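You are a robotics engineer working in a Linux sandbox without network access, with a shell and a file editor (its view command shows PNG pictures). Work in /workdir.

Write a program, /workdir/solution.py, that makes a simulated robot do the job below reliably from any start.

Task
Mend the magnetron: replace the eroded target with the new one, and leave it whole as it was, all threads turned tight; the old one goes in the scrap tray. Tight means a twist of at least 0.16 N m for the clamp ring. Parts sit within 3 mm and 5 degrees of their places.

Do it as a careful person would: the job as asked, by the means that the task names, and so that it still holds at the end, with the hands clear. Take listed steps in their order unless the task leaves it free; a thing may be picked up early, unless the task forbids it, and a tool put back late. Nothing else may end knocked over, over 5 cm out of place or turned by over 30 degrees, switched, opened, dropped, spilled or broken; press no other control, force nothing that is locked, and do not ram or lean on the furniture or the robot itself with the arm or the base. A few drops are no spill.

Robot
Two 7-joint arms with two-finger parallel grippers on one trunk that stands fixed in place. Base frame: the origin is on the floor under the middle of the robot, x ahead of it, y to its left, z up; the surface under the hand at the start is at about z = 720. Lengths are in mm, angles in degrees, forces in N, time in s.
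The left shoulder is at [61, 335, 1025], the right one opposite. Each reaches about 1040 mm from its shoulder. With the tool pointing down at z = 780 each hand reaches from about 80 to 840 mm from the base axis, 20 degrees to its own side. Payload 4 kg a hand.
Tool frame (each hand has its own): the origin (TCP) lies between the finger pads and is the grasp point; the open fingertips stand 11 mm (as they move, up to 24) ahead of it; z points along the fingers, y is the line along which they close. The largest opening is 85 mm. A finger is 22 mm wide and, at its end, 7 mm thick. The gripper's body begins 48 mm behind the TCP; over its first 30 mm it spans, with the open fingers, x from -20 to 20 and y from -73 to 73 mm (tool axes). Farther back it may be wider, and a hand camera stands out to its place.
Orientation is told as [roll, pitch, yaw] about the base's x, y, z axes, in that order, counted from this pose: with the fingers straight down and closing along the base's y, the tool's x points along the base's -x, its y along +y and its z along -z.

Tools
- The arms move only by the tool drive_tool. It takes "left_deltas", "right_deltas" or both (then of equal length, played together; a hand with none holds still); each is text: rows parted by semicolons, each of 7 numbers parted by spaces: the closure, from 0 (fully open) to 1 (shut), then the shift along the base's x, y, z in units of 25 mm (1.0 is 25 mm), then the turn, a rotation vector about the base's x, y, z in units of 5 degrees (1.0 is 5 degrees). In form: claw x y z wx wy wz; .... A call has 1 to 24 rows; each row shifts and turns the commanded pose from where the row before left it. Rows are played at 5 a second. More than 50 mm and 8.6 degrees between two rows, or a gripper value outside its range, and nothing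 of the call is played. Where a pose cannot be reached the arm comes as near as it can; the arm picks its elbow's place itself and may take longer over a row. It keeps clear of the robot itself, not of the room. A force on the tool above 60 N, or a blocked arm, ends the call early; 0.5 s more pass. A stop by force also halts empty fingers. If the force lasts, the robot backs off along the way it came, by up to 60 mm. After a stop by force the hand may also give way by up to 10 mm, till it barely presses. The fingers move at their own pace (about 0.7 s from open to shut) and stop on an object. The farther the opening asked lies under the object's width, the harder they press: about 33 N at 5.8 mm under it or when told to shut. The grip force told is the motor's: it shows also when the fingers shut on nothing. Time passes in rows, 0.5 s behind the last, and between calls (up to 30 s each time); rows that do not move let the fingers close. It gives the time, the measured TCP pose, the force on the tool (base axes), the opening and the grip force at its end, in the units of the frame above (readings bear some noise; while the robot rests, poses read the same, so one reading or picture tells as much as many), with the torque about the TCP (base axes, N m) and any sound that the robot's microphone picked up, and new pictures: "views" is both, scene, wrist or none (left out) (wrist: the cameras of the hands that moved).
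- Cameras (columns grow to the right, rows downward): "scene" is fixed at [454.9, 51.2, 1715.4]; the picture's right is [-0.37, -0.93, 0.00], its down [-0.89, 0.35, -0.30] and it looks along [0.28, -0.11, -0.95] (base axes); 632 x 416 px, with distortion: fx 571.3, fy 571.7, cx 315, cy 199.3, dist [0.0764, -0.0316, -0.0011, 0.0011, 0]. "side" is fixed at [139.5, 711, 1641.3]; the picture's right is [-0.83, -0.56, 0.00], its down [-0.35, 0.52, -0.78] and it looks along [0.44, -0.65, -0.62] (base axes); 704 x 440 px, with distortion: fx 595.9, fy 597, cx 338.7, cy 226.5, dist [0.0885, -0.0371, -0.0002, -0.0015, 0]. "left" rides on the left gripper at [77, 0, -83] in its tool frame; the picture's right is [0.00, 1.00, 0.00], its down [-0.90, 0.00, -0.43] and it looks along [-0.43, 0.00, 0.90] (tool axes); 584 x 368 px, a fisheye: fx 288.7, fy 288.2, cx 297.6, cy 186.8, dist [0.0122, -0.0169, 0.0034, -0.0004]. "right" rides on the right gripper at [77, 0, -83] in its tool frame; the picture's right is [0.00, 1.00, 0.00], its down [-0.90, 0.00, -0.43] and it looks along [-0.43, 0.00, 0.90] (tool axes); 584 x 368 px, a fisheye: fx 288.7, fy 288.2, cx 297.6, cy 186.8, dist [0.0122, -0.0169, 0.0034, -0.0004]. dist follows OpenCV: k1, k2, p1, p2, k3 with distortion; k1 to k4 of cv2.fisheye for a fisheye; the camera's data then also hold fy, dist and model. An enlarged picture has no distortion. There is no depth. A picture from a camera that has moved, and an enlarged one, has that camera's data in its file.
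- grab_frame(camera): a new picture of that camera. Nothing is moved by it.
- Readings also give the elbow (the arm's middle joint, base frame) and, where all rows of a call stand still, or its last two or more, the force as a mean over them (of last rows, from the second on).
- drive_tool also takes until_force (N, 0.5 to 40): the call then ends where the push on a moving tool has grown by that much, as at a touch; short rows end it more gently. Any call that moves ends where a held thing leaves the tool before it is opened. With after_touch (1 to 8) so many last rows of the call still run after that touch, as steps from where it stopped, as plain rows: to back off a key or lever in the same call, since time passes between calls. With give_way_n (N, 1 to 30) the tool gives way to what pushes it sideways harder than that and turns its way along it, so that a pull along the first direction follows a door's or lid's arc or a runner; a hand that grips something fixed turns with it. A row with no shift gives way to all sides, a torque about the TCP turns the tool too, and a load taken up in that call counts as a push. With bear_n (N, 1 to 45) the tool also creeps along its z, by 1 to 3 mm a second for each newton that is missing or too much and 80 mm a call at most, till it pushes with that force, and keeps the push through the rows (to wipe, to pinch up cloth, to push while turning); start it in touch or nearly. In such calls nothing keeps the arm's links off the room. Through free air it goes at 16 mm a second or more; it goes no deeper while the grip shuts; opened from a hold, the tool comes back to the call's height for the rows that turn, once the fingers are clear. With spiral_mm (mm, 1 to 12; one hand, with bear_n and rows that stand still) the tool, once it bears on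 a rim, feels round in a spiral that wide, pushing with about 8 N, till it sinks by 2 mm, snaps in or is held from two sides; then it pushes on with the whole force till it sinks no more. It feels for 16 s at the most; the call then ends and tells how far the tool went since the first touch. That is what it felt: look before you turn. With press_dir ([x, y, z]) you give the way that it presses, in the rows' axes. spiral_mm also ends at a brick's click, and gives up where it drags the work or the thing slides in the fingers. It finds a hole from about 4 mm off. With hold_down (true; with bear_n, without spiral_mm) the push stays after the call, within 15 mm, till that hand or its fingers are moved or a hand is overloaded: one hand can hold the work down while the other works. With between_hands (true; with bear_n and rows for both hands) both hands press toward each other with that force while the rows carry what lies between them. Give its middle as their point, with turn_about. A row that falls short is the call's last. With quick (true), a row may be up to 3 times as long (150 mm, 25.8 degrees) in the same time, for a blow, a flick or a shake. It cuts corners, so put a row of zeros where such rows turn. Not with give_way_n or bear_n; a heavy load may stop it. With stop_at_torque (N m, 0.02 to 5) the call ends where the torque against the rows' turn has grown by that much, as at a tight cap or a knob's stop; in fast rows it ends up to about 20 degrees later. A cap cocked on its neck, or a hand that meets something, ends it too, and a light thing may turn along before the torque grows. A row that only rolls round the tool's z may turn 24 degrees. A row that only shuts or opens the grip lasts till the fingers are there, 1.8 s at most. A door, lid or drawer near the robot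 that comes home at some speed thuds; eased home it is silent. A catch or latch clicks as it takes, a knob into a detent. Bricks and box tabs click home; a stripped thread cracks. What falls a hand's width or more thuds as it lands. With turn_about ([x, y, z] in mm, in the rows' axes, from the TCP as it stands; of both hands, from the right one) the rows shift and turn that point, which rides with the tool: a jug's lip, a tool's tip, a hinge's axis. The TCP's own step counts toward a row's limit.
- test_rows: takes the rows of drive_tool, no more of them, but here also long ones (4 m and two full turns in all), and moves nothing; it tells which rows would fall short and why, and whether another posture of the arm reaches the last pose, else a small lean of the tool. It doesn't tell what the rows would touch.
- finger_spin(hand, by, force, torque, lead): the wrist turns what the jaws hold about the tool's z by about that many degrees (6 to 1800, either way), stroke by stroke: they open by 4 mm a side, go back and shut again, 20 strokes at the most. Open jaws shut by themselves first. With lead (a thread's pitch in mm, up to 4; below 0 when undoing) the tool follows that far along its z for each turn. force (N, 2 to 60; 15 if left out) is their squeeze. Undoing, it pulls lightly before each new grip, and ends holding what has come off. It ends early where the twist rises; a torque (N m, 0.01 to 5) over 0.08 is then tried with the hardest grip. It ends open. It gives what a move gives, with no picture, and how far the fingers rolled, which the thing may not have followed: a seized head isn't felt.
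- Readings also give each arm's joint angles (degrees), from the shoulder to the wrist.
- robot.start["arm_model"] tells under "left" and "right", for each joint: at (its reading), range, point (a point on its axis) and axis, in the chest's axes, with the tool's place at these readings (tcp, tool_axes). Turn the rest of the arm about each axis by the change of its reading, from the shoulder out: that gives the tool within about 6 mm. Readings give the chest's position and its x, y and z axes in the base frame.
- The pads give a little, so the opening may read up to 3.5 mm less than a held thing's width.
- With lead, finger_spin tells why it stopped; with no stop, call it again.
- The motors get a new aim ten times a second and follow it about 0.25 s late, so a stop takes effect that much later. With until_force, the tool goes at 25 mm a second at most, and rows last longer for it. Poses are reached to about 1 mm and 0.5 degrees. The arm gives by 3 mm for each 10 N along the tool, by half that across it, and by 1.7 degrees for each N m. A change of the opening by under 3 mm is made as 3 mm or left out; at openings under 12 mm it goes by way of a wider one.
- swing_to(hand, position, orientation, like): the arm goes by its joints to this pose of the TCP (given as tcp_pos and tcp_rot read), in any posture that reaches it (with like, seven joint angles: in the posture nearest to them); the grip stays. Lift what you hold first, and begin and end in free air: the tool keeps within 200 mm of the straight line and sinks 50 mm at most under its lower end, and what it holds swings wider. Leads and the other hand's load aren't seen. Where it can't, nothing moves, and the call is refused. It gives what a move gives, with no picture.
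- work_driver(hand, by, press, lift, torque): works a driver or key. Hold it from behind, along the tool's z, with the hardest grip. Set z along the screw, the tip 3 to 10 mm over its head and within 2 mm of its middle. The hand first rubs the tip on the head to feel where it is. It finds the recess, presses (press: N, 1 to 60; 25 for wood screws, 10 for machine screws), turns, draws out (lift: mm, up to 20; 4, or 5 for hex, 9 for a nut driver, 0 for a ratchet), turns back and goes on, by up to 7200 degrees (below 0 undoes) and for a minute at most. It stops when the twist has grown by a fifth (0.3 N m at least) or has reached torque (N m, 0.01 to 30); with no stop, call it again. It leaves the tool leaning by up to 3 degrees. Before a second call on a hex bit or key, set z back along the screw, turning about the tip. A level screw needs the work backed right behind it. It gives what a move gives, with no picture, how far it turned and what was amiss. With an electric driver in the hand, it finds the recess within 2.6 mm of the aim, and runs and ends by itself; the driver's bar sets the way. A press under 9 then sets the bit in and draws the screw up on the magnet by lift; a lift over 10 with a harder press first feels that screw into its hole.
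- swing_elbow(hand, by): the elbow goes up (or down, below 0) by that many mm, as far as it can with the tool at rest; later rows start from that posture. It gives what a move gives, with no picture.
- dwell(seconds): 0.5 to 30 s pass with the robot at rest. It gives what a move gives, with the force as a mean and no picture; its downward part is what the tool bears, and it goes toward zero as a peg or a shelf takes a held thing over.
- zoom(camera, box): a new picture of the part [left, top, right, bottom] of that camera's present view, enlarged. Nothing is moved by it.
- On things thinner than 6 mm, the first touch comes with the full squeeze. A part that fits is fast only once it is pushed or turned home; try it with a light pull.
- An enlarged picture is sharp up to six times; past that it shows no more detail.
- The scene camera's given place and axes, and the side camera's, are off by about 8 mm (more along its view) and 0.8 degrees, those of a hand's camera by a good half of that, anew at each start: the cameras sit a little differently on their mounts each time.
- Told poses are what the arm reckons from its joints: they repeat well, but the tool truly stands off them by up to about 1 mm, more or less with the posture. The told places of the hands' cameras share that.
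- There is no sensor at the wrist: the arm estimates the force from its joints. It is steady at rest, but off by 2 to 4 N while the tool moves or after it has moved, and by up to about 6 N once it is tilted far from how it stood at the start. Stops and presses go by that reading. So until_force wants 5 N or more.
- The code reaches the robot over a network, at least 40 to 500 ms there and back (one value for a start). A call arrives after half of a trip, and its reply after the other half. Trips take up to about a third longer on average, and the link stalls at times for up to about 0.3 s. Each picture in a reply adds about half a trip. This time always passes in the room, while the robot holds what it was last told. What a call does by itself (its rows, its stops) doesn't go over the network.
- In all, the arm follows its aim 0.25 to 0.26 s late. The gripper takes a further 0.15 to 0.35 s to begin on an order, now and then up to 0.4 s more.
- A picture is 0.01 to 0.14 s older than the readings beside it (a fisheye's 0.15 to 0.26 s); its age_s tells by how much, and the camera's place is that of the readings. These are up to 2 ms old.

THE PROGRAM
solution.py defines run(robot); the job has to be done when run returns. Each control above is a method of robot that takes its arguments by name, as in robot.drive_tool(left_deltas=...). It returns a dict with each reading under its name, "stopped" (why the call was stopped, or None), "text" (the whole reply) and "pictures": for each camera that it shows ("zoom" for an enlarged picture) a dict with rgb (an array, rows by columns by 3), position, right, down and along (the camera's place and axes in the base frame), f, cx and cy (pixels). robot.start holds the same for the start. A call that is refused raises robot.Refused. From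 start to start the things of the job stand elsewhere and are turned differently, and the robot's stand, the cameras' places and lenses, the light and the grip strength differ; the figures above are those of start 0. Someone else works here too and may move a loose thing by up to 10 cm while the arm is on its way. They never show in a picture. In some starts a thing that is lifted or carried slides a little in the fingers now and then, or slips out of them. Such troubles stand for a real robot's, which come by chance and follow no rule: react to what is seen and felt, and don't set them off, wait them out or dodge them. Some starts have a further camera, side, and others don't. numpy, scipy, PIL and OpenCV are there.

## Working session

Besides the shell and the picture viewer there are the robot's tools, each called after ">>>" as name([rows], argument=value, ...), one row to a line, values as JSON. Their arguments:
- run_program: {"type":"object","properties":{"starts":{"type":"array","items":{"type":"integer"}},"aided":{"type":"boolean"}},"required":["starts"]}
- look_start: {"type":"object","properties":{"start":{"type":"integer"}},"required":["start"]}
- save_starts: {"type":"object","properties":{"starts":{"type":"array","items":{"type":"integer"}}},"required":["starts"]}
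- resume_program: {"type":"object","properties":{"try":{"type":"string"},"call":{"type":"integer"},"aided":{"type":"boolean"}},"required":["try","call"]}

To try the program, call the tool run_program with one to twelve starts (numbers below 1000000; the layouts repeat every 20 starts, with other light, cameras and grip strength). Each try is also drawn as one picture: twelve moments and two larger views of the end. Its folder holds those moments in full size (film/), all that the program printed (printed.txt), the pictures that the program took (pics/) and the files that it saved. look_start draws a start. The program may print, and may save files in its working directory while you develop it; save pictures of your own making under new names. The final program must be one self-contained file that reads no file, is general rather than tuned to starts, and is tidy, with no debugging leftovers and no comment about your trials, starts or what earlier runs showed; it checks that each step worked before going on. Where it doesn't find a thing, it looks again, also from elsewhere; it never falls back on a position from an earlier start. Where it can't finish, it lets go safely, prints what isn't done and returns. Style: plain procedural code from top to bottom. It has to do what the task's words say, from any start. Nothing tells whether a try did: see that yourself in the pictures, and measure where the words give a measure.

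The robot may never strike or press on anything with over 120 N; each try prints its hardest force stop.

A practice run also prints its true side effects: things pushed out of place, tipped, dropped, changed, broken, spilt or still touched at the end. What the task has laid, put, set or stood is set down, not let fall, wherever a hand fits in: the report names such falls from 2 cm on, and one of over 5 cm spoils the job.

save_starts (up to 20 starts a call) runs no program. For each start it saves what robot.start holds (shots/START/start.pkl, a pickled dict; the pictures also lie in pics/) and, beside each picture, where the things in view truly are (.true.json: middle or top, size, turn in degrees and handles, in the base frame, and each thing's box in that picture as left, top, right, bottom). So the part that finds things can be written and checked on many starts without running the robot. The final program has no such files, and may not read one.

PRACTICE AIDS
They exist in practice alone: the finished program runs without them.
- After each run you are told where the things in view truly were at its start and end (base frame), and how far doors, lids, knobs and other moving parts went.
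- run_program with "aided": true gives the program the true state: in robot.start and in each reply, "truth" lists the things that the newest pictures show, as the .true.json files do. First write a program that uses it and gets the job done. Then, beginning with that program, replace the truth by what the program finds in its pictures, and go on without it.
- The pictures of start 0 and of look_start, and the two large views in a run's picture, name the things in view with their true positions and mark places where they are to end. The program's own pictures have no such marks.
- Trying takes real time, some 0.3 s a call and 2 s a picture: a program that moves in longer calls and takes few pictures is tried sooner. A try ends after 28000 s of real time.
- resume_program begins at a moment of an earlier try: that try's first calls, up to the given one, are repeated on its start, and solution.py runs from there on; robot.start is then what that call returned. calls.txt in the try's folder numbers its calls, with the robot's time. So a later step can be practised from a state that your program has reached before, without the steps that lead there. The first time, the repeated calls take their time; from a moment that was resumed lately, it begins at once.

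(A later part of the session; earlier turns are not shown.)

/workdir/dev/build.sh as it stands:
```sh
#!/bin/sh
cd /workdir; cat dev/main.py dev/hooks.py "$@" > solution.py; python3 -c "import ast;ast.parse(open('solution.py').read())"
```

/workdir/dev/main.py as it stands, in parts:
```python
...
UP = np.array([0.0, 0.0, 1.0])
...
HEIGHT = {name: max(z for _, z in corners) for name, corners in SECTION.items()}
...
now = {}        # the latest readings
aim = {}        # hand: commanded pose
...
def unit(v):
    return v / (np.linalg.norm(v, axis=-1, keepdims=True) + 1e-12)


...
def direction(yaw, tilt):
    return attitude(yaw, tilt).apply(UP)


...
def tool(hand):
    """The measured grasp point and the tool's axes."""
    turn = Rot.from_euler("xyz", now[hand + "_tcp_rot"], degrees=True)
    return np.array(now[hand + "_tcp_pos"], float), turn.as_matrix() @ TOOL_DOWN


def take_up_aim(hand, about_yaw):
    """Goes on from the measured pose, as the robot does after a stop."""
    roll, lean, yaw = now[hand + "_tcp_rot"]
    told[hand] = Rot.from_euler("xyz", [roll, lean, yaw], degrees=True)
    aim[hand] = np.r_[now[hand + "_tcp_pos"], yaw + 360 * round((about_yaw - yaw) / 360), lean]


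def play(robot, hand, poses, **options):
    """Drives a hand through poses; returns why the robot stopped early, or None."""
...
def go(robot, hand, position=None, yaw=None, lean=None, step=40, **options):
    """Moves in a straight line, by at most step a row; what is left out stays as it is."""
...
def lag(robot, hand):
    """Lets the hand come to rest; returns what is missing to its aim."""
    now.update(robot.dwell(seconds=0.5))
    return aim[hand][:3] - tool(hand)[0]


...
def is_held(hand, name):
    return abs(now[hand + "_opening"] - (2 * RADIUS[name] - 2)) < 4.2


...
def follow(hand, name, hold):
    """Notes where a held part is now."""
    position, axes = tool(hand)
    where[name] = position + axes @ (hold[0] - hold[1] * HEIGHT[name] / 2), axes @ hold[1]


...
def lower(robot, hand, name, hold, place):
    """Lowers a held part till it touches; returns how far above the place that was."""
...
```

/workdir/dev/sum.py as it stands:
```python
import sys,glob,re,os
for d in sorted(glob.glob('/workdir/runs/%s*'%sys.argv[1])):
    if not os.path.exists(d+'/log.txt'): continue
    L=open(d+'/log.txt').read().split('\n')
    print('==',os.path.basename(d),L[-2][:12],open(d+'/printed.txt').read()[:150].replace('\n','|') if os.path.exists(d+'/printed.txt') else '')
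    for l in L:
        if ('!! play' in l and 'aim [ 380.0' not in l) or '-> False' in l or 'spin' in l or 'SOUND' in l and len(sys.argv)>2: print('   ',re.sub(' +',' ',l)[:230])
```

```bash
cd /workdir; python3 dev/sum.py 016; sed -n '/put  old target/,$p' runs/016_start20/log.txt | grep -v "pic \|likely" | sed 's/  */ /g' | cut -c1-200
```

```text
== 016_start20  484.5 END The magnetron has its new target and is whole again; the eroded one is in the scrap tray.|
     363.4 spin 129.0 the twist at the wrist rose to the torque asked for
     392.1 spin 12.0 the twist at the wrist rose to the torque asked for
== 016_start21  541.4 END The magnetron has its new target and is whole again; the eroded one is in the scrap tray.|
     365.0 spin 103.0 the twist at the wrist rose to the torque asked for
     391.8 spin 2.0 the twist at the wrist rose to the torque asked for
     419.7 glance right shield -> False mid [540.3 21.3 749.9] T0.4@-10 TRUE [556.0, 74.0, 749.0] tilt 0 
     427.6 examine right shield [540.3 21.3 749.9] -> False mid [540.3 21.3 749.9] T0.4@-10 TRUE [556.0, 74.0, 749.0] tilt 0 
     532.3 !! play right {'bear_n': 10, 'spiral_mm': 3, 'press_dir': [0, 0, -1]} None err 3.1 aim [650.0 -90.9 828.2 -0.2 0.0] [1.9, 68.6, -61.0, 55.8, 56.1, 80.2, 130.0]
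     534.0 !! play right {} None err 5.4 aim [651.4 -89.2 826.0 -0.8 -0.3] [1.6, 69.0, -60.9, 56.1, 55.8, 79.6, 129.7]
     535.5 !! play right {} None err 5.2 aim [651.2 -89.2 871.0 -0.8 -0.3] [2.3, 65.8, -61.5, 53.1, 53.6, 83.9, 131.5]
     536.3 !! play right {} None err 5.4 aim [651.5 -88.1 876.3 -0.8 0.0] [2.7, 65.8, -61.6, 51.7, 53.1, 85.1, 132.2]
 224.6 > put old target tray
 229.8 match_near {} {} [599.5 -40.0 782.3] T0.0@0 12 (-4,0,4) -> (0.69,[598.3 -39.9 783.8],T2.5@-25) 
 229.8 glance right old target -> True mid [598.5 -39.9 787.8] T2.5@-25 TRUE [600.0, -40.0, 786.0] tilt 0 
 237.8 grasp right old target 0 0 -> True op 38.1 F [0.2, 1.3, 0.9] p [598.5, -39.8, 809.6] r [0.2, -0.3, 0.3] j7 125.4 
 237.8 > deliver right old target tray 0
 241.8 carry right old target ([ 0.1 -0.0 21.8],T177.4@-180) [ 731.4 -130.3 724.0] 0 0 793.10 -> True op 38.1 F [0.2, 1.0, 0.0] p [730.2, -129.9, 819.3] r [0.3, -0.2, 0.3] j7 150.7 
 242.9 match_tray {} [ 731.4 -130.3 724.0] 120 -> (0.60,[ 743.4 -126.3 724.0],90) 
 250.1 lower right old target ([ 0.1 -0.0 21.8],T177.4@-180) [ 731.4 -130.3 724.0] -> 0.88 op 38.1 F [0.2, 1.5, 0.7] p [732.4, -130.4, 751.5] r [0.2, -0.3, 0.3] j7 149.6 
 252.8 deliver -> None op 49.6 F [0.3, 0.5, -0.8] p [731.9, -130.2, 796.5] r [-0.2, -0.3, 0.3] j7 150.4 
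 254.6 match_near {} {} [ 732.2 -130.3 725.7] T2.3@-4 12 (-4,0,4) -> (0.64,[ 733.9 -130.6 723.4],T1.2@-155) 
 254.6 glance right old target -> True mid [ 733.8 -130.6 727.4] T1.2@-155 TRUE [734.0, -131.0, 728.0] tilt 0 
 254.6 put -> right 
 254.6 > put new target gun
 260.3 match_near {} {} [ 589.5 -209.7 743.4] T1.9@-125 12 (-4,0,4) -> (0.75,[ 589.9 -209.9 743.4],T1.3@101) 
 260.3 glance right new target -> True mid [ 589.8 -209.8 747.4] T1.3@101 TRUE [590.0, -210.0, 748.0] tilt 0 
 268.5 grasp right new target 0 0 -> True op 38.1 F [0.2, 1.4, 1.1] p [590.4, -209.8, 769.2] r [0.0, 0.2, -0.2] j7 133.3 
 268.5 > deliver right new target gun 0
 274.1 carry right new target ([ 0.5 0.0 21.8],T179.5@0) [599.5 -40.0 782.3] 0 0 793.10 -> True op 38.1 F [1.6, 1.1, -1.5] p [600.3, -40.3, 819.5] r [-0.1, 0.2, -0.2] j7 127.2 
 275.2 match_near {} {} [599.8 -40.3 793.7] T0.3@159 9 (-9,-6,-3,0,3) -> (0.66,[598.9 -40.3 794.0],T1.3@0) 
 280.2 lower right new target ([ 0.8 -0.2 21.0],T178.9@180) [599.5 -40.0 782.3] -> 0.12 op 38.1 F [0.6, 0.5, -1.6] p [600.7, -39.9, 807.4] r [0.0, -1.0, -0.2] j7 125.8 
 282.7 deliver -> None op 49.6 F [0.8, 0.7, -0.3] p [599.7, -39.3, 853.2] r [0.0, -1.0, -0.2] j7 127.3 
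 284.6 match_near {} {} [600.2 -40.1 782.4] T0.1@0 12 (-4,0,4) -> (0.59,[599.9 -40.0 782.2],T0.5@-112) 
 284.6 glance right new target -> True mid [599.9 -40.0 786.2] T0.5@-112 TRUE [601.0, -40.0, 786.0] tilt 0 
 284.6 put -> right 
 284.6 > put ring gun
 291.1 match_near {} {} [ 509.2 -139.9 720.3] T0.2@-34 12 (-4,0,4) -> (0.66,[ 509.1 -140.1 720.4],T0.3@-3) 
 291.1 glance right ring -> True mid [ 509.1 -140.1 730.1] T0.3@-3 TRUE [510.0, -140.0, 730.0] tilt 0 
 299.5 grasp right ring 0 0 -> True op 49.6 F [0.3, 0.3, 0.6] p [509.4, -140.1, 745.2] r [0.1, -0.1, -0.2] j7 116.7 
 299.5 > deliver right ring gun 0
 305.8 carry right ring ([ 0.3 -0.0 15.1],T179.6@180) [599.5 -40.0 780.0] 0 0 799.33 -> True op 49.6 F [0.8, 1.3, -1.9] p [599.4, -39.7, 824.3] r [0.0, 0.0, -0.2] j7 127.4 
 306.9 match_near {} {} [599.0 -39.7 799.5] T0.4@0 9 (-9,-6,-3,0,3) -> (0.65,[600.0 -40.3 800.7],T0.2@131) 
 312.0 lower right ring ([-0.3 -0.2 14.7],T180.0@0) [599.5 -40.0 780.0] -> 1.02 op 49.6 F [0.4, 2.7, -4.1] p [599.4, -39.8, 805.4] r [-0.2, -0.1, -0.2] j7 126.6 
 315.4 deliver -> None op 62.1 F [0.9, 1.1, -1.3] p [598.2, -39.4, 850.4] r [0.2, -0.1, 0.2] j7 128.5 
 317.4 match_near {} {} [599.7 -40.1 781.0] T0.2@125 12 (-4,0,4) -> (0.61,[599.6 -39.8 780.5],T0.2@10) 
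 317.4 glance right ring -> True mid [599.6 -39.8 790.2] T0.2@10 TRUE [600.0, -40.0, 790.0] tilt 0 
 317.4 put -> right 
 317.4 > tighten_ring right
 325.7 grasp right ring -15.00 0 -> True op 49.6 F [0.0, 1.9, 0.7] p [600.0, -39.4, 804.1] r [0.0, 0.0, -14.7] j7 117.4 
 363.4 spin 129.0 the twist at the wrist rose to the torque asked for
 392.1 spin 12.0 the twist at the wrist rose to the torque asked for
 411.1 match_near {} {} [599.5 -40.0 774.0] T0.0@0 12 (-4,0,4) -> (0.57,[599.6 -39.8 774.7],T0.1@109) 
 411.1 glance right ring -> True mid [599.6 -39.7 784.4] T0.1@109 TRUE [600.0, -40.0, 784.0] tilt 0 
 411.1 tighten_ring -> True 
 411.1 > put shield gun
 420.8 match_near {} {} [519.1 59.3 720.4] T0.6@2 12 (-4,0,4) -> (0.55,[518.5 59.1 720.6],T0.6@2) 
 420.8 glance right shield -> True mid [518.8 59.1 749.8] T0.6@2 TRUE [520.0, 59.0, 749.0] tilt 0 
 429.1 grasp right shield 0 0 -> True op 58.9 F [0.1, 2.2, -0.5] p [519.3, 59.0, 763.0] r [0.1, -0.1, 0.0] j7 130.2 
 429.1 > deliver right shield gun 0
 435.6 carry right shield ([ 0.5 0.0 13.2],T179.3@180) [599.5 -40.0 746.0] 0 0 803.18 -> True op 58.9 F [0.3, 0.8, -1.9] p [600.2, -39.5, 847.1] r [0.1, -0.1, 0.0] j7 143.5 
 436.7 match_near {} {} [599.4 -39.4 804.7] T0.6@-9 9 (-9,-6,-3,0,3) -> (0.55,[599.7 -39.4 804.2],T0.2@9) 
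 445.1 lower right shield ([ 0.2 0.1 13.3],T179.7@180) [599.5 -40.0 746.0] -> 0.34 op 58.9 F [-0.1, 1.1, -1.4] p [599.7, -40.3, 789.1] r [0.1, -0.1, 0.0] j7 142.6 
 448.7 deliver -> None op 71.5 F [0.3, 0.9, -0.8] p [599.3, -40.3, 832.8] r [0.1, -0.1, 0.0] j7 142.9 
 450.6 match_near {} {} [599.4 -40.2 746.5] T0.3@-22 12 (-4,0,4) -> (0.50,[599.7 -40.1 746.7],T0.4@-8) 
 450.6 glance right shield -> True mid [599.9 -40.2 775.9] T0.4@-8 TRUE [601.0, -40.0, 775.0] tilt 0 
 450.6 put -> right 
 450.6 > put chimney gun
 455.4 match_near {} {} [468.3 -39.7 720.2] T0.3@6 12 (-4,0,4) -> (0.65,[468.6 -39.9 720.0],T0.3@12) 
 455.4 glance right chimney -> True mid [468.7 -39.9 737.0] T0.3@12 TRUE [469.0, -40.0, 737.0] tilt 0 
 463.3 grasp right chimney 0 0 -> True op 55.2 F [1.5, 0.4, 2.3] p [468.7, -40.5, 750.9] r [0.0, 0.0, 0.0] j7 129.9 
 463.3 > deliver right chimney gun 0
 470.1 carry right chimney ([ 0.0 0.0 13.9],T179.7@180) [599.5 -40.0 798.0] 0 0 814.28 -> True op 55.2 F [0.6, 1.3, -0.9] p [599.5, -40.1, 843.7] r [0.0, 0.1, -0.1] j7 143.1 
 471.2 match_near {} {} [599.4 -40.1 812.8] T0.4@0 9 (-9,-6,-3,0,3) -> (0.63,[599.3 -40.2 813.4],T0.2@9) 
 476.3 lower right chimney ([-0.2 -0.2 13.6],T179.8@180) [599.5 -40.0 798.0] -> 0.31 op 55.2 F [0.8, 1.0, 1.7] p [599.4, -39.9, 829.0] r [0.0, 0.0, 0.0] j7 142.8 
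 478.6 deliver -> None op 68.5 F [0.2, 0.9, -1.0] p [599.2, -39.7, 874.0] r [0.0, 0.0, -0.1] j7 143.3 
 480.5 match_near {} {} [599.6 -40.1 798.4] T0.2@0 12 (-4,0,4) -> (0.66,[599.5 -40.2 798.1],T0.2@89) 
 480.5 glance right chimney -> True mid [599.5 -40.1 815.1] T0.2@89 TRUE [600.0, -40.0, 815.0] tilt 0 
 480.5 put -> right 
 484.5 !! play right {} None err 0.4 aim [ 380.0 -400.0 1020.0 0.0 0.0] [-71.4, 14.8, -71.3, 105.3, 14.8, 70.4, 175.7]
 484.5 END
```

View /workdir/runs/016_start20/film.png

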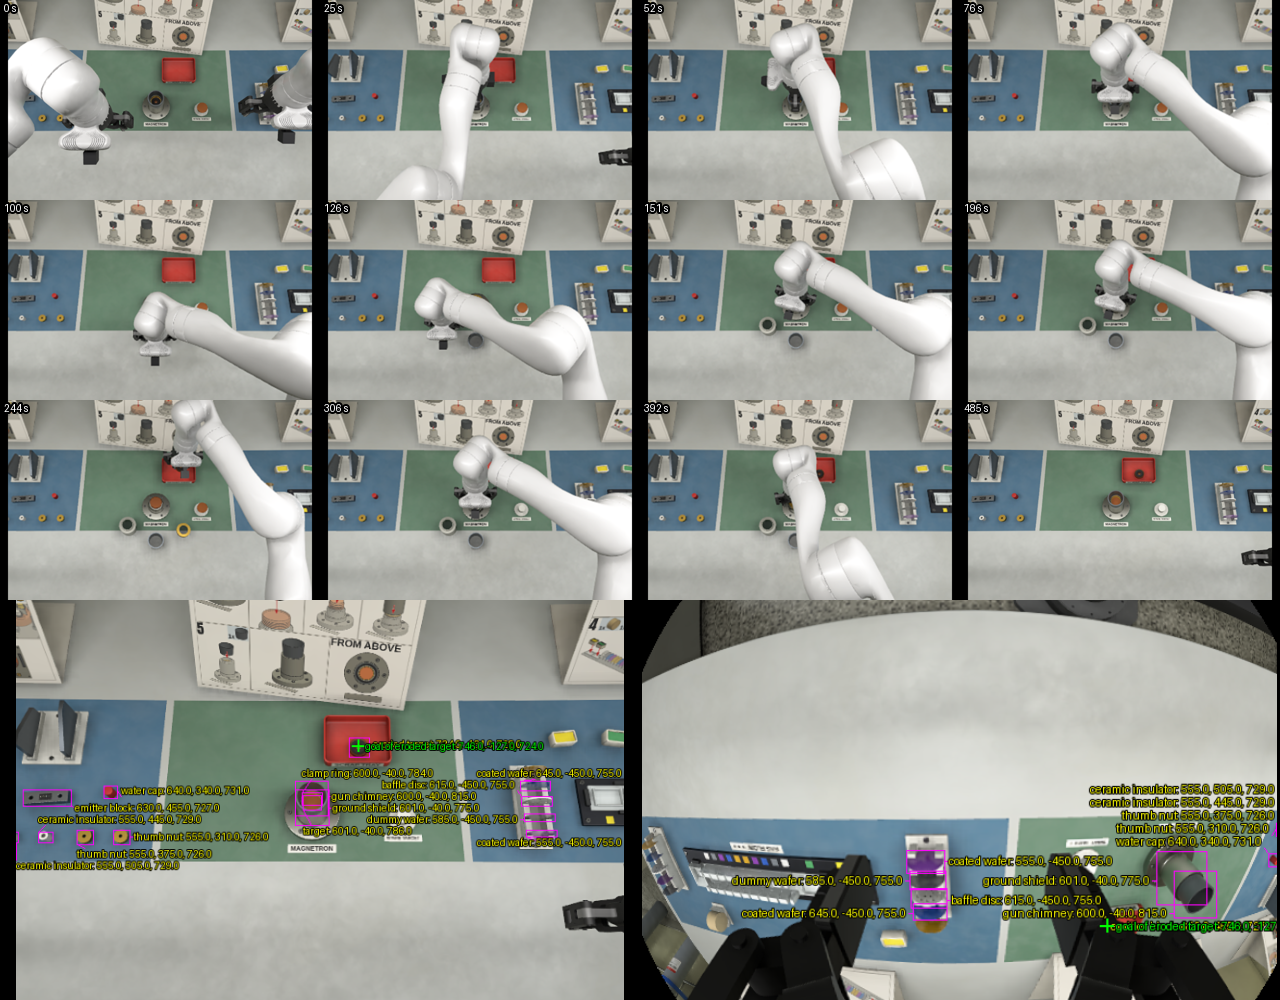

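```bash
cd /workdir && sed -n '/put  shield gun/,$p' runs/016_start21/log.txt | grep -v "pic " | sed 's/  */ /g; s/((\[0.0 0.0.*) 8 ->/.. ->/' | cut -c1-250; tail -14 runs/016_start21/calls.txt | cut -c1-400
```

```text
 409.2 > put shield gun
 419.7 match_near {} {} [540.1 21.3 720.7] T0.4@-10 12 (-4,0,4) -> (0.09,[551.9 24.9 724.5],T1.7@-45) 
 419.7 glance right shield -> False mid [540.3 21.3 749.9] T0.4@-10 TRUE [556.0, 74.0, 749.0] tilt 0 
 427.6 identify ({},{}) shield [540.3 21.3 749.9] -> (0.19,[587.2 89.2 770.9],T90.3@-103) (6s)
 427.6 examine right shield [540.3 21.3 749.9] -> False mid [540.3 21.3 749.9] T0.4@-10 TRUE [556.0, 74.0, 749.0] tilt 0 
 437.1 likely_places {} {} .. -> ([553.3 75.0 749.2],[514.3 -75.0 773.2],[664.3 3.0 749.6],[ 607.3 -204.0 773.2],[ 643.3 -264.0 749.6],[658.3 -99.0 749.2],[ 700.3 -117.0 749.6],[664.3 -54.0 749.6]) (4s)
 441.9 identify ({}) shield [553.3 75.0 749.2] -> (0.65,[555.0 75.8 719.9],T0.2@20) 
 451.7 identify ({},{}) shield [555.1 75.8 749.2] -> (0.56,[555.1 75.7 720.2],T0.4@-60) (6s)
 451.7 examine right shield [555.1 75.8 749.2] -> True mid [555.2 75.6 749.5] T0.4@-60 TRUE [556.0, 74.0, 749.0] tilt 0 
 467.2 grasp right shield 0 0 -> True op 58.8 F [-2.2, 1.0, 0.6] p [555.0, 75.1, 762.5] r [0.3, -0.1, 0.2] j7 111.8 
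 467.2 > deliver right shield gun 0
 474.5 carry right shield ([-0.2 0.0 13.0],T179.7@-180) [650.1 -89.3 746.0] 0 0 802.97 -> True op 58.8 F [-3.2, 1.8, -3.7] p [650.4, -89.6, 843.7] r [0.3, 0.0, 0.1] j7 131.0 
 475.7 match_near {} {} [650.4 -89.4 801.4] T0.4@-47 9 (-9,-6,-3,0,3) -> (0.66,[650.6 -88.7 799.3],T0.4@-86) 
 483.2 lower right shield ([-0.1 0.1 15.7],T179.9@-180) [650.1 -89.3 746.0] -> 0.71 op 58.8 F [-2.6, 2.2, -4.4] p [649.9, -88.7, 791.7] r [0.2, -0.1, 0.2] j7 129.1 
 486.0 deliver -> None op 71.0 F [-3.4, 0.1, -2.4] p [650.5, -88.4, 836.7] r [-0.3, -0.1, 0.2] j7 130.8 
 488.0 match_near {} {} [650.0 -88.5 746.8] T0.2@-82 12 (-4,0,4) -> (0.56,[650.3 -88.6 746.7],T0.1@-82) 
 488.0 glance right shield -> True mid [650.3 -88.7 775.9] T0.1@-82 TRUE [650.0, -90.0, 775.0] tilt 0 
 488.0 put -> right 
 488.0 > put chimney gun
 493.1 match_near {} {} [518.6 -88.9 720.2] T0.2@-43 12 (-4,0,4) -> (0.75,[518.7 -88.3 720.2],T0.1@-47) 
 493.1 glance right chimney -> True mid [518.8 -88.3 737.2] T0.1@-47 TRUE [519.0, -89.0, 737.0] tilt 0 
 501.3 grasp right chimney 0 0 -> True op 55.3 F [-4.0, 1.5, -0.3] p [518.5, -88.6, 750.8] r [-0.3, 0.0, -0.2] j7 106.0 
 501.3 > deliver right chimney gun 0
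 508.4 carry right chimney ([-0.3 0.0 13.6],T179.9@-180) [650.1 -89.3 798.0] 0 0 814.23 -> True op 54.9 F [-2.7, 1.1, -1.9] p [650.1, -90.3, 843.4] r [-0.3, 0.0, -0.2] j7 130.5 
 509.6 match_near {} {} [650.3 -90.5 812.8] T0.3@71 9 (-9,-6,-3,0,3) -> (0.70,[650.3 -87.5 814.6],T2.7@-88) 
 515.0 lower right chimney ([-0.1 1.1 11.8],T179.9@-180) [650.1 -89.3 798.0] -> 1.34 op 54.9 F [-2.7, 2.4, -0.3] p [650.0, -90.9, 828.2] r [-0.3, 0.0, -0.2] j7 130.1 
 532.3 !! play right {'bear_n': 10, 'spiral_mm': 3, 'press_dir': [0, 0, -1]} None err 3.1 aim [650.0 -90.9 828.2 -0.2 0.0] [1.9, 68.6, -61.0, 55.8, 56.1, 80.2, 130.0]
 534.0 !! play right {} None err 5.4 aim [651.4 -89.2 826.0 -0.8 -0.3] [1.6, 69.0, -60.9, 56.1, 55.8, 79.6, 129.7]
 535.5 !! play right {} None err 5.2 aim [651.2 -89.2 871.0 -0.8 -0.3] [2.3, 65.8, -61.5, 53.1, 53.6, 83.9, 131.5]
 535.5 deliver -> None op 68.2 F [-3.2, 1.2, -1.6] p [651.6, -88.9, 865.8] r [0.3, -0.1, -1.2] j7 131.5 
 536.3 !! play right {} None err 5.4 aim [651.5 -88.1 876.3 -0.8 0.0] [2.7, 65.8, -61.6, 51.7, 53.1, 85.1, 132.2]
 537.5 match_near {} {} [651.6 -88.2 797.2] T0.3@135 12 (-4,0,4) -> (0.72,[650.9 -88.7 798.4],T0.1@14) 
 537.5 glance right chimney -> True mid [650.9 -88.7 815.4] T0.1@14 TRUE [651.0, -90.0, 815.0] tilt 0 
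 537.5 put -> right 
 541.4 !! play right {} None err 5.6 aim [ 380.0 -400.0 1020.0 0.0 0.0] [-72.6, 38.3, -97.9, 105.2, 37.5, 83.0, 146.9]
 541.4 END
266 508.4 s drive_tool
267 509.6 s dwell
268 509.7 s zoom
269 511.0 s drive_tool
270 512.1 s dwell
271 513.0 s drive_tool
272 515.0 s drive_tool
273 532.3 s drive_tool
274 534.0 s drive_tool
275 535.5 s drive_tool
276 536.3 s drive_tool
277 537.5 s dwell
278 537.6 s zoom
279 541.4 s drive_tool
```

```bash
cd /workdir && cat > dev/ed.py <<'E'
class Ed:
    def __enter__(s): s.p='/workdir/dev/main.py'; s.s=open(s.p).read(); return s.rep
    def rep(s,a,b):
        assert s.s.count(a)==1,(a,s.s.count(a)); s.s=s.s.replace(a,b)
    def __exit__(s,t,*a):
        if t is None: open(s.p,'w').write(s.s)
E
PYTHONPATH=dev python3 - <<'E'
from ed import Ed
with Ed() as rep:
    rep('''    """Lets the hand come to rest; returns what is missing to its aim."""
    now.update(robot.dwell(seconds=0.5))
''','''    """Lets the hand come to rest in free air; returns what is missing to its aim, which is reset if far off."""
    now.update(robot.dwell(seconds=0.5))
    if np.linalg.norm(aim[hand][:3] - tool(hand)[0]) > 3:
        aim[hand] = np.r_[tool(hand)[0], aim[hand][3:]]
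''')
    rep('''    go(robot, hand, point + 45 * direction(yaw, lean), yaw, lean, step=25)
    error = lag(robot, hand)
    if np.linalg.norm(error) > 6:
''','''    above = point + 45 * direction(yaw, lean)
    go(robot, hand, above, yaw, lean, step=25)
    error = lag(robot, hand)
    if np.linalg.norm(above - tool(hand)[0]) > 10:
''')
    rep('''        hold = (foot + axis * HEIGHT[name] / 2 - position) @ axes, unit(axis @ axes * [1, 0, 1])
''','''        axis = unit(axis @ axes * [1, 0, 1])
        hold = (foot - position) @ axes + axis * HEIGHT[name] / 2, axis
''')
    rep('''    if is_held(hand, name) and lower(robot, hand, name, hold, place) > 1.2 and is_held(hand, name):
        play(robot, hand, [aim[hand]] * 2, bear_n=10, spiral_mm=3, press_dir=[0, 0, -1])
        take_up_aim(hand, yaw)
        follow(hand, name, hold)
''','''    rim_height = 1.2 if name.endswith("target") else 2.5
    if is_held(hand, name) and lower(robot, hand, name, hold, place) > rim_height and is_held(hand, name):
        play(robot, hand, [aim[hand]] * 2, bear_n=10, spiral_mm=3, press_dir=[0, 0, -1])
        follow(hand, name, hold)
        go(robot, hand, aim[hand][:3] + 3 * UP)
''')
E
sh dev/build.sh
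```

```text
(no output)
```

>>> run_program(starts=[22,23,24,25,26,27,28,29,30], aided=true)

```text
start 22: the program ran to its end; ended at 609 s after 413 calls; force stops 0; side effects: none; picture: runs/017_start22/film.png
truly, at the start (base frame, mm): target middle [590.0, -60.0, 748.0], turned -90.0 degrees; ground shield middle [600.0, 110.0, 775.0], turned -90.0 degrees; gun chimney middle [600.0, 110.0, 815.0], turned -90.0 degrees; clamp ring middle [600.0, 110.0, 784.0], turned -90.0 degrees; eroded target middle [600.0, 110.0, 786.0], turned -90.0 degrees; scrap top [604.0, 247.0, 724.0], turned -95.0 degrees; thumb nut middle [555.0, 460.0, 726.0], turned -90.0 degrees; thumb nut middle [555.0, 525.0, 726.0], turned -90.0 degrees; water cap middle [640.0, 490.0, 731.0], turned -90.0 degrees; scrap tray middle [604.0, 247.0, 732.0], turned -95.0 degrees; ceramic insulator middle [555.0, 595.0, 729.0], turned -90.0 degrees; coated wafer middle [555.0, -300.0, 755.0], turned 0.0 degrees; emitter block middle [630.0, 605.0, 727.0], turned -86.0 degrees; dummy wafer middle [585.0, -300.0, 755.0], turned 0.0 degrees; baffle disc middle [615.0, -300.0, 755.0], turned 0.0 degrees; ceramic insulator middle [555.0, 655.0, 729.0], turned -90.0 degrees
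truly, at the end (base frame, mm): target middle [644.0, 153.0, 732.0], turned 80.0 degrees; ground shield middle [510.0, 8.0, 749.0], turned -90.0 degrees; gun chimney middle [471.0, 108.0, 737.0], turned -90.0 degrees; clamp ring middle [470.0, 219.0, 730.0], turned -88.0 degrees; eroded target middle [606.0, 245.0, 728.0], turned -89.0 degrees; scrap top [605.0, 249.0, 724.0], turned -93.0 degrees; coated wafer middle [555.0, -300.0, 755.0], turned 0.0 degrees; thumb nut middle [555.0, 460.0, 726.0], turned -90.0 degrees; dummy wafer middle [585.0, -300.0, 755.0], turned 0.0 degrees; thumb nut middle [555.0, 525.0, 726.0], turned -90.0 degrees; baffle disc middle [615.0, -300.0, 755.0], turned 0.0 degrees; coated wafer middle [645.0, -300.0, 755.0], turned 0.0 degrees; ceramic insulator middle [555.0, 595.0, 729.0], turned -90.0 degrees; water cap middle [640.0, 490.0, 731.0], turned -90.0 degrees; scrap tray middle [605.0, 249.0, 732.0], turned -93.0 degrees; coated wafer middle [675.0, -300.0, 755.0], turned 0.0 degrees
Stopped: the new target is not to be seen. Not done: fit the new target and tighten the clamp ring; put back the ground shield; put back the chimney.

start 23: the program ran to its end; ended at 466 s after 280 calls; force stops 0; side effects: none; picture: runs/017_start23/film.png
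truly, at the start (base frame, mm): target middle [540.0, -210.0, 748.0], turned -90.0 degrees; ground shield middle [550.0, -40.0, 775.0], turned -90.0 degrees; gun chimney middle [550.0, -40.0, 815.0], turned -90.0 degrees; clamp ring middle [550.0, -40.0, 784.0], turned -90.0 degrees; eroded target middle [550.0, -40.0, 786.0], turned -90.0 degrees; scrap top [533.0, 149.0, 724.0], turned -65.0 degrees; scrap tray middle [533.0, 149.0, 732.0], turned -65.0 degrees; coated wafer middle [505.0, -450.0, 755.0], turned 0.0 degrees; dummy wafer middle [535.0, -450.0, 755.0], turned 0.0 degrees; baffle disc middle [565.0, -450.0, 755.0], turned 0.0 degrees; thumb nut middle [505.0, 310.0, 726.0], turned -90.0 degrees; coated wafer middle [595.0, -450.0, 755.0], turned 0.0 degrees; coated wafer middle [625.0, -450.0, 755.0], turned 0.0 degrees; thumb nut middle [505.0, 375.0, 726.0], turned -90.0 degrees; water cap middle [590.0, 340.0, 731.0], turned -90.0 degrees
truly, at the end (base frame, mm): target middle [540.0, -210.0, 748.0], turned -90.0 degrees; ground shield middle [459.0, -140.0, 749.0], turned -90.0 degrees; gun chimney middle [419.0, -40.0, 737.0], turned -90.0 degrees; clamp ring middle [420.0, 70.0, 730.0], turned -88.0 degrees; eroded target middle [536.0, 187.0, 728.0], turned -82.0 degrees; scrap top [544.0, 142.0, 724.0], turned -60.0 degrees; coated wafer middle [505.0, -450.0, 755.0], turned 0.0 degrees; dummy wafer middle [535.0, -450.0, 755.0], turned 0.0 degrees; thumb nut middle [505.0, 375.0, 726.0], turned -90.0 degrees; ceramic insulator middle [505.0, 445.0, 729.0], turned -90.0 degrees; baffle disc middle [565.0, -450.0, 755.0], turned 0.0 degrees; thumb nut middle [505.0, 310.0, 726.0], turned -90.0 degrees; ceramic insulator middle [505.0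, 505.0, 729.0], turned -90.0 degrees; coated wafer middle [595.0, -450.0, 755.0], turned 0.0 degrees; emitter block middle [580.0, 455.0, 727.0], turned -86.0 degrees; water cap middle [590.0, 340.0, 731.0], turned -90.0 degrees
Stopped: the old target could not be brought to the tray. Not done: put the eroded target in the scrap tray; fit the new target and tighten the clamp ring; put back the ground shield; put back the chimney.

start 24: the program ran to its end; ended at 496 s after 287 calls; force stops 0; side effects: none; picture: runs/017_start24/film.png
truly, at the start (base frame, mm): target middle [590.0, -210.0, 748.0], turned -90.0 degrees; ground shield middle [600.0, -40.0, 775.0], turned -90.0 degrees; gun chimney middle [600.0, -40.0, 815.0], turned -90.0 degrees; clamp ring middle [600.0, -40.0, 784.0], turned -90.0 degrees; eroded target middle [600.0, -40.0, 786.0], turned -90.0 degrees; scrap top [707.0, 108.0, 724.0], turned -80.0 degrees; thumb nut middle [555.0, 310.0, 726.0], turned -90.0 degrees; scrap tray middle [707.0, 108.0, 732.0], turned -80.0 degrees; coated wafer middle [555.0, -450.0, 755.0], turned 0.0 degrees; dummy wafer middle [585.0, -450.0, 755.0], turned 0.0 degrees; water cap middle [640.0, 340.0, 731.0], turned -90.0 degrees; thumb nut middle [555.0, 375.0, 726.0], turned -90.0 degrees; baffle disc middle [615.0, -450.0, 755.0], turned 0.0 degrees; coated wafer middle [645.0, -450.0, 755.0], turned 0.0 degrees; coated wafer middle [675.0, -450.0, 755.0], turned 0.0 degrees; ceramic insulator middle [555.0, 445.0, 729.0], turned -90.0 degrees
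truly, at the end (base frame, mm): target middle [599.0, -40.0, 786.0], turned -90.0 degrees; ground shield middle [601.0, -40.0, 775.0], turned -90.0 degrees; gun chimney middle [600.0, -40.0, 815.0], turned -90.0 degrees; clamp ring middle [600.0, -40.0, 784.0], turned -89.0 degrees; eroded target middle [707.0, 109.0, 728.0], turned -92.0 degrees; scrap top [707.0, 108.0, 724.0], turned -80.0 degrees; coated wafer middle [555.0, -450.0, 755.0], turned 0.0 degrees; dummy wafer middle [585.0, -450.0, 755.0], turned 0.0 degrees; thumb nut middle [555.0, 375.0, 726.0], turned -90.0 degrees; ceramic insulator middle [555.0, 445.0, 729.0], turned -90.0 degrees; thumb nut middle [555.0, 310.0, 726.0], turned -90.0 degrees; ceramic insulator middle [555.0, 505.0, 729.0], turned -90.0 degrees; baffle disc middle [615.0, -450.0, 755.0], turned 0.0 degrees; coated wafer middle [645.0, -450.0, 755.0], turned 0.0 degrees; emitter block middle [630.0, 455.0, 727.0], turned -86.0 degrees; water cap middle [640.0, 340.0, 731.0], turned -90.0 degrees
The magnetron has its new target and is whole again; the eroded one is in the scrap tray.

start 25: the program ran to its end; ended at 485 s after 259 calls; force stops 0; side effects: none; picture: runs/017_start25/film.png
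truly, at the start (base frame, mm): target middle [640.0, -260.0, 748.0], turned -90.0 degrees; ground shield middle [650.0, -90.0, 775.0], turned -90.0 degrees; gun chimney middle [650.0, -90.0, 815.0], turned -90.0 degrees; clamp ring middle [650.0, -90.0, 784.0], turned -90.0 degrees; eroded target middle [650.0, -90.0, 786.0], turned -90.0 degrees; scrap top [752.0, -174.0, 724.0], turned -118.0 degrees; thumb nut middle [605.0, 260.0, 726.0], turned -90.0 degrees; coated wafer middle [605.0, -500.0, 755.0], turned 0.0 degrees; dummy wafer middle [635.0, -500.0, 755.0], turned 0.0 degrees; thumb nut middle [605.0, 325.0, 726.0], turned -90.0 degrees; baffle disc middle [665.0, -500.0, 755.0], turned 0.0 degrees; water cap middle [690.0, 290.0, 731.0], turned -90.0 degrees; coated wafer middle [695.0, -500.0, 755.0], turned 0.0 degrees; coated wafer middle [725.0, -500.0, 755.0], turned 0.0 degrees; ceramic insulator middle [605.0, 395.0, 729.0], turned -90.0 degrees; scrap tray middle [752.0, -174.0, 732.0], turned -118.0 degrees
truly, at the end (base frame, mm): target middle [650.0, -90.0, 786.0], turned -90.0 degrees; ground shield middle [650.0, -89.0, 775.0], turned -90.0 degrees; gun chimney middle [651.0, -90.0, 815.0], turned -90.0 degrees; clamp ring middle [650.0, -90.0, 784.0], turned -90.0 degrees; eroded target middle [741.0, -178.0, 728.0], turned -90.0 degrees; scrap top [752.0, -174.0, 724.0], turned -118.0 degrees; coated wafer middle [605.0, -500.0, 755.0], turned 0.0 degrees; ceramic insulator middle [605.0, 395.0, 729.0], turned -90.0 degrees; ceramic insulator middle [605.0, 455.0, 729.0], turned -90.0 degrees; thumb nut middle [605.0, 325.0, 726.0], turned -90.0 degrees; dummy wafer middle [635.0, -500.0, 755.0], turned 0.0 degrees; thumb nut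 middle [605.0, 260.0, 726.0], turned -90.0 degrees; baffle disc middle [665.0, -500.0, 755.0], turned 0.0 degrees; emitter block middle [680.0, 405.0, 727.0], turned -86.0 degrees; coated wafer middle [695.0, -500.0, 755.0], turned 0.0 degrees; water cap middle [690.0, 290.0, 731.0], turned -90.0 degrees
The magnetron has its new target and is whole again; the eroded one is in the scrap tray.

start 26: the program ran to its end; ended at 546 s after 319 calls; force stops 0; side effects: none; picture: runs/017_start26/film.png
truly, at the start (base frame, mm): target middle [590.0, -110.0, 748.0], turned -90.0 degrees; ground shield middle [600.0, 60.0, 775.0], turned -90.0 degrees; gun chimney middle [600.0, 60.0, 815.0], turned -90.0 degrees; clamp ring middle [600.0, 60.0, 784.0], turned -90.0 degrees; eroded target middle [600.0, 60.0, 786.0], turned -90.0 degrees; scrap top [552.0, 247.0, 724.0], turned -73.0 degrees; scrap tray middle [552.0, 247.0, 732.0], turned -73.0 degrees; thumb nut middle [555.0, 410.0, 726.0], turned -90.0 degrees; water cap middle [640.0, 440.0, 731.0], turned -90.0 degrees; thumb nut middle [555.0, 475.0, 726.0], turned -90.0 degrees; coated wafer middle [555.0, -350.0, 755.0], turned 0.0 degrees; ceramic insulator middle [555.0, 545.0, 729.0], turned -90.0 degrees; dummy wafer middle [585.0, -350.0, 755.0], turned 0.0 degrees; baffle disc middle [615.0, -350.0, 755.0], turned 0.0 degrees; emitter block middle [630.0, 555.0, 727.0], turned -86.0 degrees; coated wafer middle [645.0, -350.0, 755.0], turned 0.0 degrees
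truly, at the end (base frame, mm): target middle [600.0, 60.0, 786.0], turned -90.0 degrees; ground shield middle [600.0, 60.0, 775.0], turned -90.0 degrees; gun chimney middle [600.0, 60.0, 815.0], turned -90.0 degrees; clamp ring middle [600.0, 60.0, 784.0], turned -87.0 degrees; eroded target middle [552.0, 245.0, 728.0], turned -94.0 degrees; scrap top [552.0, 247.0, 724.0], turned -73.0 degrees; coated wafer middle [555.0, -350.0, 755.0], turned 0.0 degrees; dummy wafer middle [585.0, -350.0, 755.0], turned 0.0 degrees; thumb nut middle [555.0, 410.0, 726.0], turned -90.0 degrees; thumb nut middle [555.0, 475.0, 726.0], turned -90.0 degrees; baffle disc middle [615.0, -350.0, 755.0], turned 0.0 degrees; ceramic insulator middle [555.0, 545.0, 729.0], turned -90.0 degrees; scrap tray middle [552.0, 247.0, 732.0], turned -73.0 degrees; coated wafer middle [645.0, -350.0, 755.0], turned 0.0 degrees; water cap middle [640.0, 440.0, 731.0], turned -90.0 degrees; ceramic insulator middle [555.0, 605.0, 729.0], turned -90.0 degrees
The magnetron has its new target and is whole again; the eroded one is in the scrap tray.

start 27: the program ran to its end; ended at 631 s after 347 calls; force stops 0; side effects: none; picture: runs/017_start27/film.png
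truly, at the start (base frame, mm): target middle [640.0, -110.0, 748.0], turned -90.0 degrees; ground shield middle [650.0, 60.0, 775.0], turned -90.0 degrees; gun chimney middle [650.0, 60.0, 815.0], turned -90.0 degrees; clamp ring middle [650.0, 60.0, 784.0], turned -90.0 degrees; eroded target middle [650.0, 60.0, 786.0], turned -90.0 degrees; scrap top [731.0, 208.0, 724.0], turned -83.0 degrees; thumb nut middle [605.0, 410.0, 726.0], turned -90.0 degrees; scrap tray middle [731.0, 208.0, 732.0], turned -83.0 degrees; thumb nut middle [605.0, 475.0, 726.0], turned -90.0 degrees; water cap middle [690.0, 440.0, 731.0], turned -90.0 degrees; coated wafer middle [605.0, -350.0, 755.0], turned 0.0 degrees
truly, at the end (base frame, mm): target middle [650.0, 60.0, 786.0], turned -89.0 degrees; ground shield middle [650.0, 61.0, 775.0], turned -94.0 degrees; gun chimney middle [650.0, 60.0, 815.0], turned -90.0 degrees; clamp ring middle [650.0, 60.0, 784.0], turned -86.0 degrees; eroded target middle [729.0, 205.0, 728.0], turned -90.0 degrees; scrap top [730.0, 208.0, 724.0], turned -83.0 degrees; coated wafer middle [605.0, -350.0, 755.0], turned 0.0 degrees; thumb nut middle [605.0, 410.0, 726.0], turned -90.0 degrees; dummy wafer middle [635.0, -350.0, 755.0], turned 0.0 degrees; thumb nut middle [605.0, 475.0, 726.0], turned -90.0 degrees; baffle disc middle [665.0, -350.0, 755.0], turned 0.0 degrees; ceramic insulator middle [605.0, 545.0, 729.0], turned -90.0 degrees; coated wafer middle [695.0, -350.0, 755.0], turned 0.0 degrees; ceramic insulator middle [605.0, 605.0, 729.0], turned -90.0 degrees; water cap middle [690.0, 440.0, 731.0], turned -90.0 degrees; coated wafer middle [725.0, -350.0, 755.0], turned 0.0 degrees
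The magnetron has its new target and is whole again; the eroded one is in the scrap tray.

start 28: the program ran to its end; ended at 522 s after 280 calls; force stops 0; side effects: none; picture: runs/017_start28/film.png
truly, at the start (base frame, mm): target middle [590.0, -210.0, 748.0], turned -90.0 degrees; ground shield middle [600.0, -40.0, 775.0], turned -90.0 degrees; gun chimney middle [600.0, -40.0, 815.0], turned -90.0 degrees; clamp ring middle [600.0, -40.0, 784.0], turned -90.0 degrees; eroded target middle [600.0, -40.0, 786.0], turned -90.0 degrees; scrap top [545.0, 179.0, 724.0], turned -81.0 degrees; coated wafer middle [555.0, -450.0, 755.0], turned 0.0 degrees; dummy wafer middle [585.0, -450.0, 755.0], turned 0.0 degrees; scrap tray middle [545.0, 179.0, 732.0], turned -81.0 degrees; baffle disc middle [615.0, -450.0, 755.0], turned 0.0 degrees; coated wafer middle [645.0, -450.0, 755.0], turned 0.0 degrees; thumb nut middle [555.0, 310.0, 726.0], turned -90.0 degrees; coated wafer middle [675.0, -450.0, 755.0], turned 0.0 degrees; thumb nut middle [555.0, 375.0, 726.0], turned -90.0 degrees; water cap middle [640.0, 340.0, 731.0], turned -90.0 degrees
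truly, at the end (base frame, mm): target middle [600.0, -40.0, 786.0], turned -90.0 degrees; ground shield middle [601.0, -40.0, 775.0], turned -90.0 degrees; gun chimney middle [601.0, -39.0, 815.0], turned -90.0 degrees; clamp ring middle [600.0, -40.0, 784.0], turned -92.0 degrees; eroded target middle [536.0, 167.0, 728.0], turned -90.0 degrees; scrap top [545.0, 179.0, 724.0], turned -81.0 degrees; coated wafer middle [555.0, -450.0, 755.0], turned 0.0 degrees; dummy wafer middle [585.0, -450.0, 755.0], turned 0.0 degrees; thumb nut middle [555.0, 375.0, 726.0], turned -90.0 degrees; ceramic insulator middle [555.0, 445.0, 729.0], turned -90.0 degrees; thumb nut middle [555.0, 310.0, 726.0], turned -90.0 degrees; ceramic insulator middle [555.0, 505.0, 729.0], turned -90.0 degrees; baffle disc middle [615.0, -450.0, 755.0], turned 0.0 degrees; coated wafer middle [645.0, -450.0, 755.0], turned 0.0 degrees; emitter block middle [630.0, 455.0, 727.0], turned -86.0 degrees; water cap middle [640.0, 340.0, 731.0], turned -90.0 degrees
The magnetron has its new target and is whole again; the eroded one is in the scrap tray.

start 29: the program ran to its end; ended at 557 s after 303 calls; force stops 0; side effects: none; picture: runs/017_start29/film.png
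truly, at the start (base frame, mm): target middle [590.0, -110.0, 748.0], turned -90.0 degrees; ground shield middle [600.0, 60.0, 775.0], turned -90.0 degrees; gun chimney middle [600.0, 60.0, 815.0], turned -90.0 degrees; clamp ring middle [600.0, 60.0, 784.0], turned -90.0 degrees; eroded target middle [600.0, 60.0, 786.0], turned -90.0 degrees; scrap top [588.0, 214.0, 724.0], turned -119.0 degrees; thumb nut middle [555.0, 410.0, 726.0], turned -90.0 degrees; scrap tray middle [588.0, 214.0, 732.0], turned -119.0 degrees; thumb nut middle [555.0, 475.0, 726.0], turned -90.0 degrees; coated wafer middle [555.0, -350.0, 755.0], turned 0.0 degrees; water cap middle [640.0, 440.0, 731.0], turned -90.0 degrees; dummy wafer middle [585.0, -350.0, 755.0], turned 0.0 degrees; baffle disc middle [615.0, -350.0, 755.0], turned 0.0 degrees; ceramic insulator middle [555.0, 545.0, 729.0], turned -90.0 degrees; coated wafer middle [645.0, -350.0, 755.0], turned 0.0 degrees
truly, at the end (base frame, mm): target middle [600.0, 59.0, 786.0], turned -90.0 degrees; ground shield middle [601.0, 60.0, 775.0], turned -90.0 degrees; gun chimney middle [601.0, 60.0, 815.0], turned -90.0 degrees; clamp ring middle [600.0, 60.0, 784.0], turned -90.0 degrees; eroded target middle [589.0, 209.0, 728.0], turned -90.0 degrees; scrap top [588.0, 214.0, 724.0], turned -119.0 degrees; coated wafer middle [555.0, -350.0, 755.0], turned 0.0 degrees; dummy wafer middle [585.0, -350.0, 755.0], turned 0.0 degrees; thumb nut middle [555.0, 410.0, 726.0], turned -90.0 degrees; thumb nut middle [555.0, 475.0, 726.0], turned -90.0 degrees; baffle disc middle [615.0, -350.0, 755.0], turned 0.0 degrees; ceramic insulator middle [555.0, 545.0, 729.0], turned -90.0 degrees; coated wafer middle [645.0, -350.0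, 755.0], turned 0.0 degrees; water cap middle [640.0, 440.0, 731.0], turned -90.0 degrees; ceramic insulator middle [555.0, 605.0, 729.0], turned -90.0 degrees; coated wafer middle [675.0, -350.0, 755.0], turned 0.0 degrees
The magnetron has its new target and is whole again; the eroded one is in the scrap tray.

start 30: the program ran to its end; ended at 255 s after 150 calls; force stops 0; side effects: none; picture: runs/017_start30/film.png
truly, at the start (base frame, mm): target middle [640.0, -110.0, 748.0], turned -90.0 degrees; ground shield middle [650.0, 60.0, 775.0], turned -90.0 degrees; gun chimney middle [650.0, 60.0, 815.0], turned -90.0 degrees; clamp ring middle [650.0, 60.0, 784.0], turned -90.0 degrees; eroded target middle [650.0, 60.0, 786.0], turned -90.0 degrees; scrap top [679.0, 222.0, 724.0], turned -107.0 degrees; thumb nut middle [605.0, 410.0, 726.0], turned -90.0 degrees; thumb nut middle [605.0, 475.0, 726.0], turned -90.0 degrees; scrap tray middle [679.0, 222.0, 732.0], turned -107.0 degrees; water cap middle [690.0, 440.0, 731.0], turned -90.0 degrees; ceramic insulator middle [605.0, 545.0, 729.0], turned -90.0 degrees; emitter block middle [680.0, 555.0, 727.0], turned -86.0 degrees; coated wafer middle [605.0, -350.0, 755.0], turned 0.0 degrees; ceramic insulator middle [605.0, 605.0, 729.0], turned -90.0 degrees
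truly, at the end (base frame, mm): target middle [640.0, -110.0, 748.0], turned -90.0 degrees; ground shield middle [561.0, -40.0, 749.0], turned -90.0 degrees; gun chimney middle [521.0, 60.0, 737.0], turned -90.0 degrees; clamp ring middle [530.0, 170.0, 730.0], turned -87.0 degrees; eroded target middle [650.0, 60.0, 786.0], turned -90.0 degrees; scrap top [679.0, 222.0, 724.0], turned -107.0 degrees; coated wafer middle [605.0, -350.0, 755.0], turned 0.0 degrees; thumb nut middle [605.0, 410.0, 726.0], turned -90.0 degrees; thumb nut middle [605.0, 475.0, 726.0], turned -90.0 degrees; dummy wafer middle [635.0, -350.0, 755.0], turned 0.0 degrees; ceramic insulator middle [605.0, 545.0, 729.0], turned -90.0 degrees; baffle disc middle [665.0, -350.0, 755.0], turned 0.0 degrees; ceramic insulator middle [605.0, 605.0, 729.0], turned -90.0 degrees; water cap middle [690.0, 440.0, 731.0], turned -90.0 degrees; coated wafer middle [695.0, -350.0, 755.0], turned 0.0 degrees; emitter block middle [680.0, 555.0, 727.0], turned -86.0 degrees
Stopped: the old target is out of reach. Not done: put the eroded target in the scrap tray; fit the new target and tighten the clamp ring; put back the ground shield; put back the chimney.
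```

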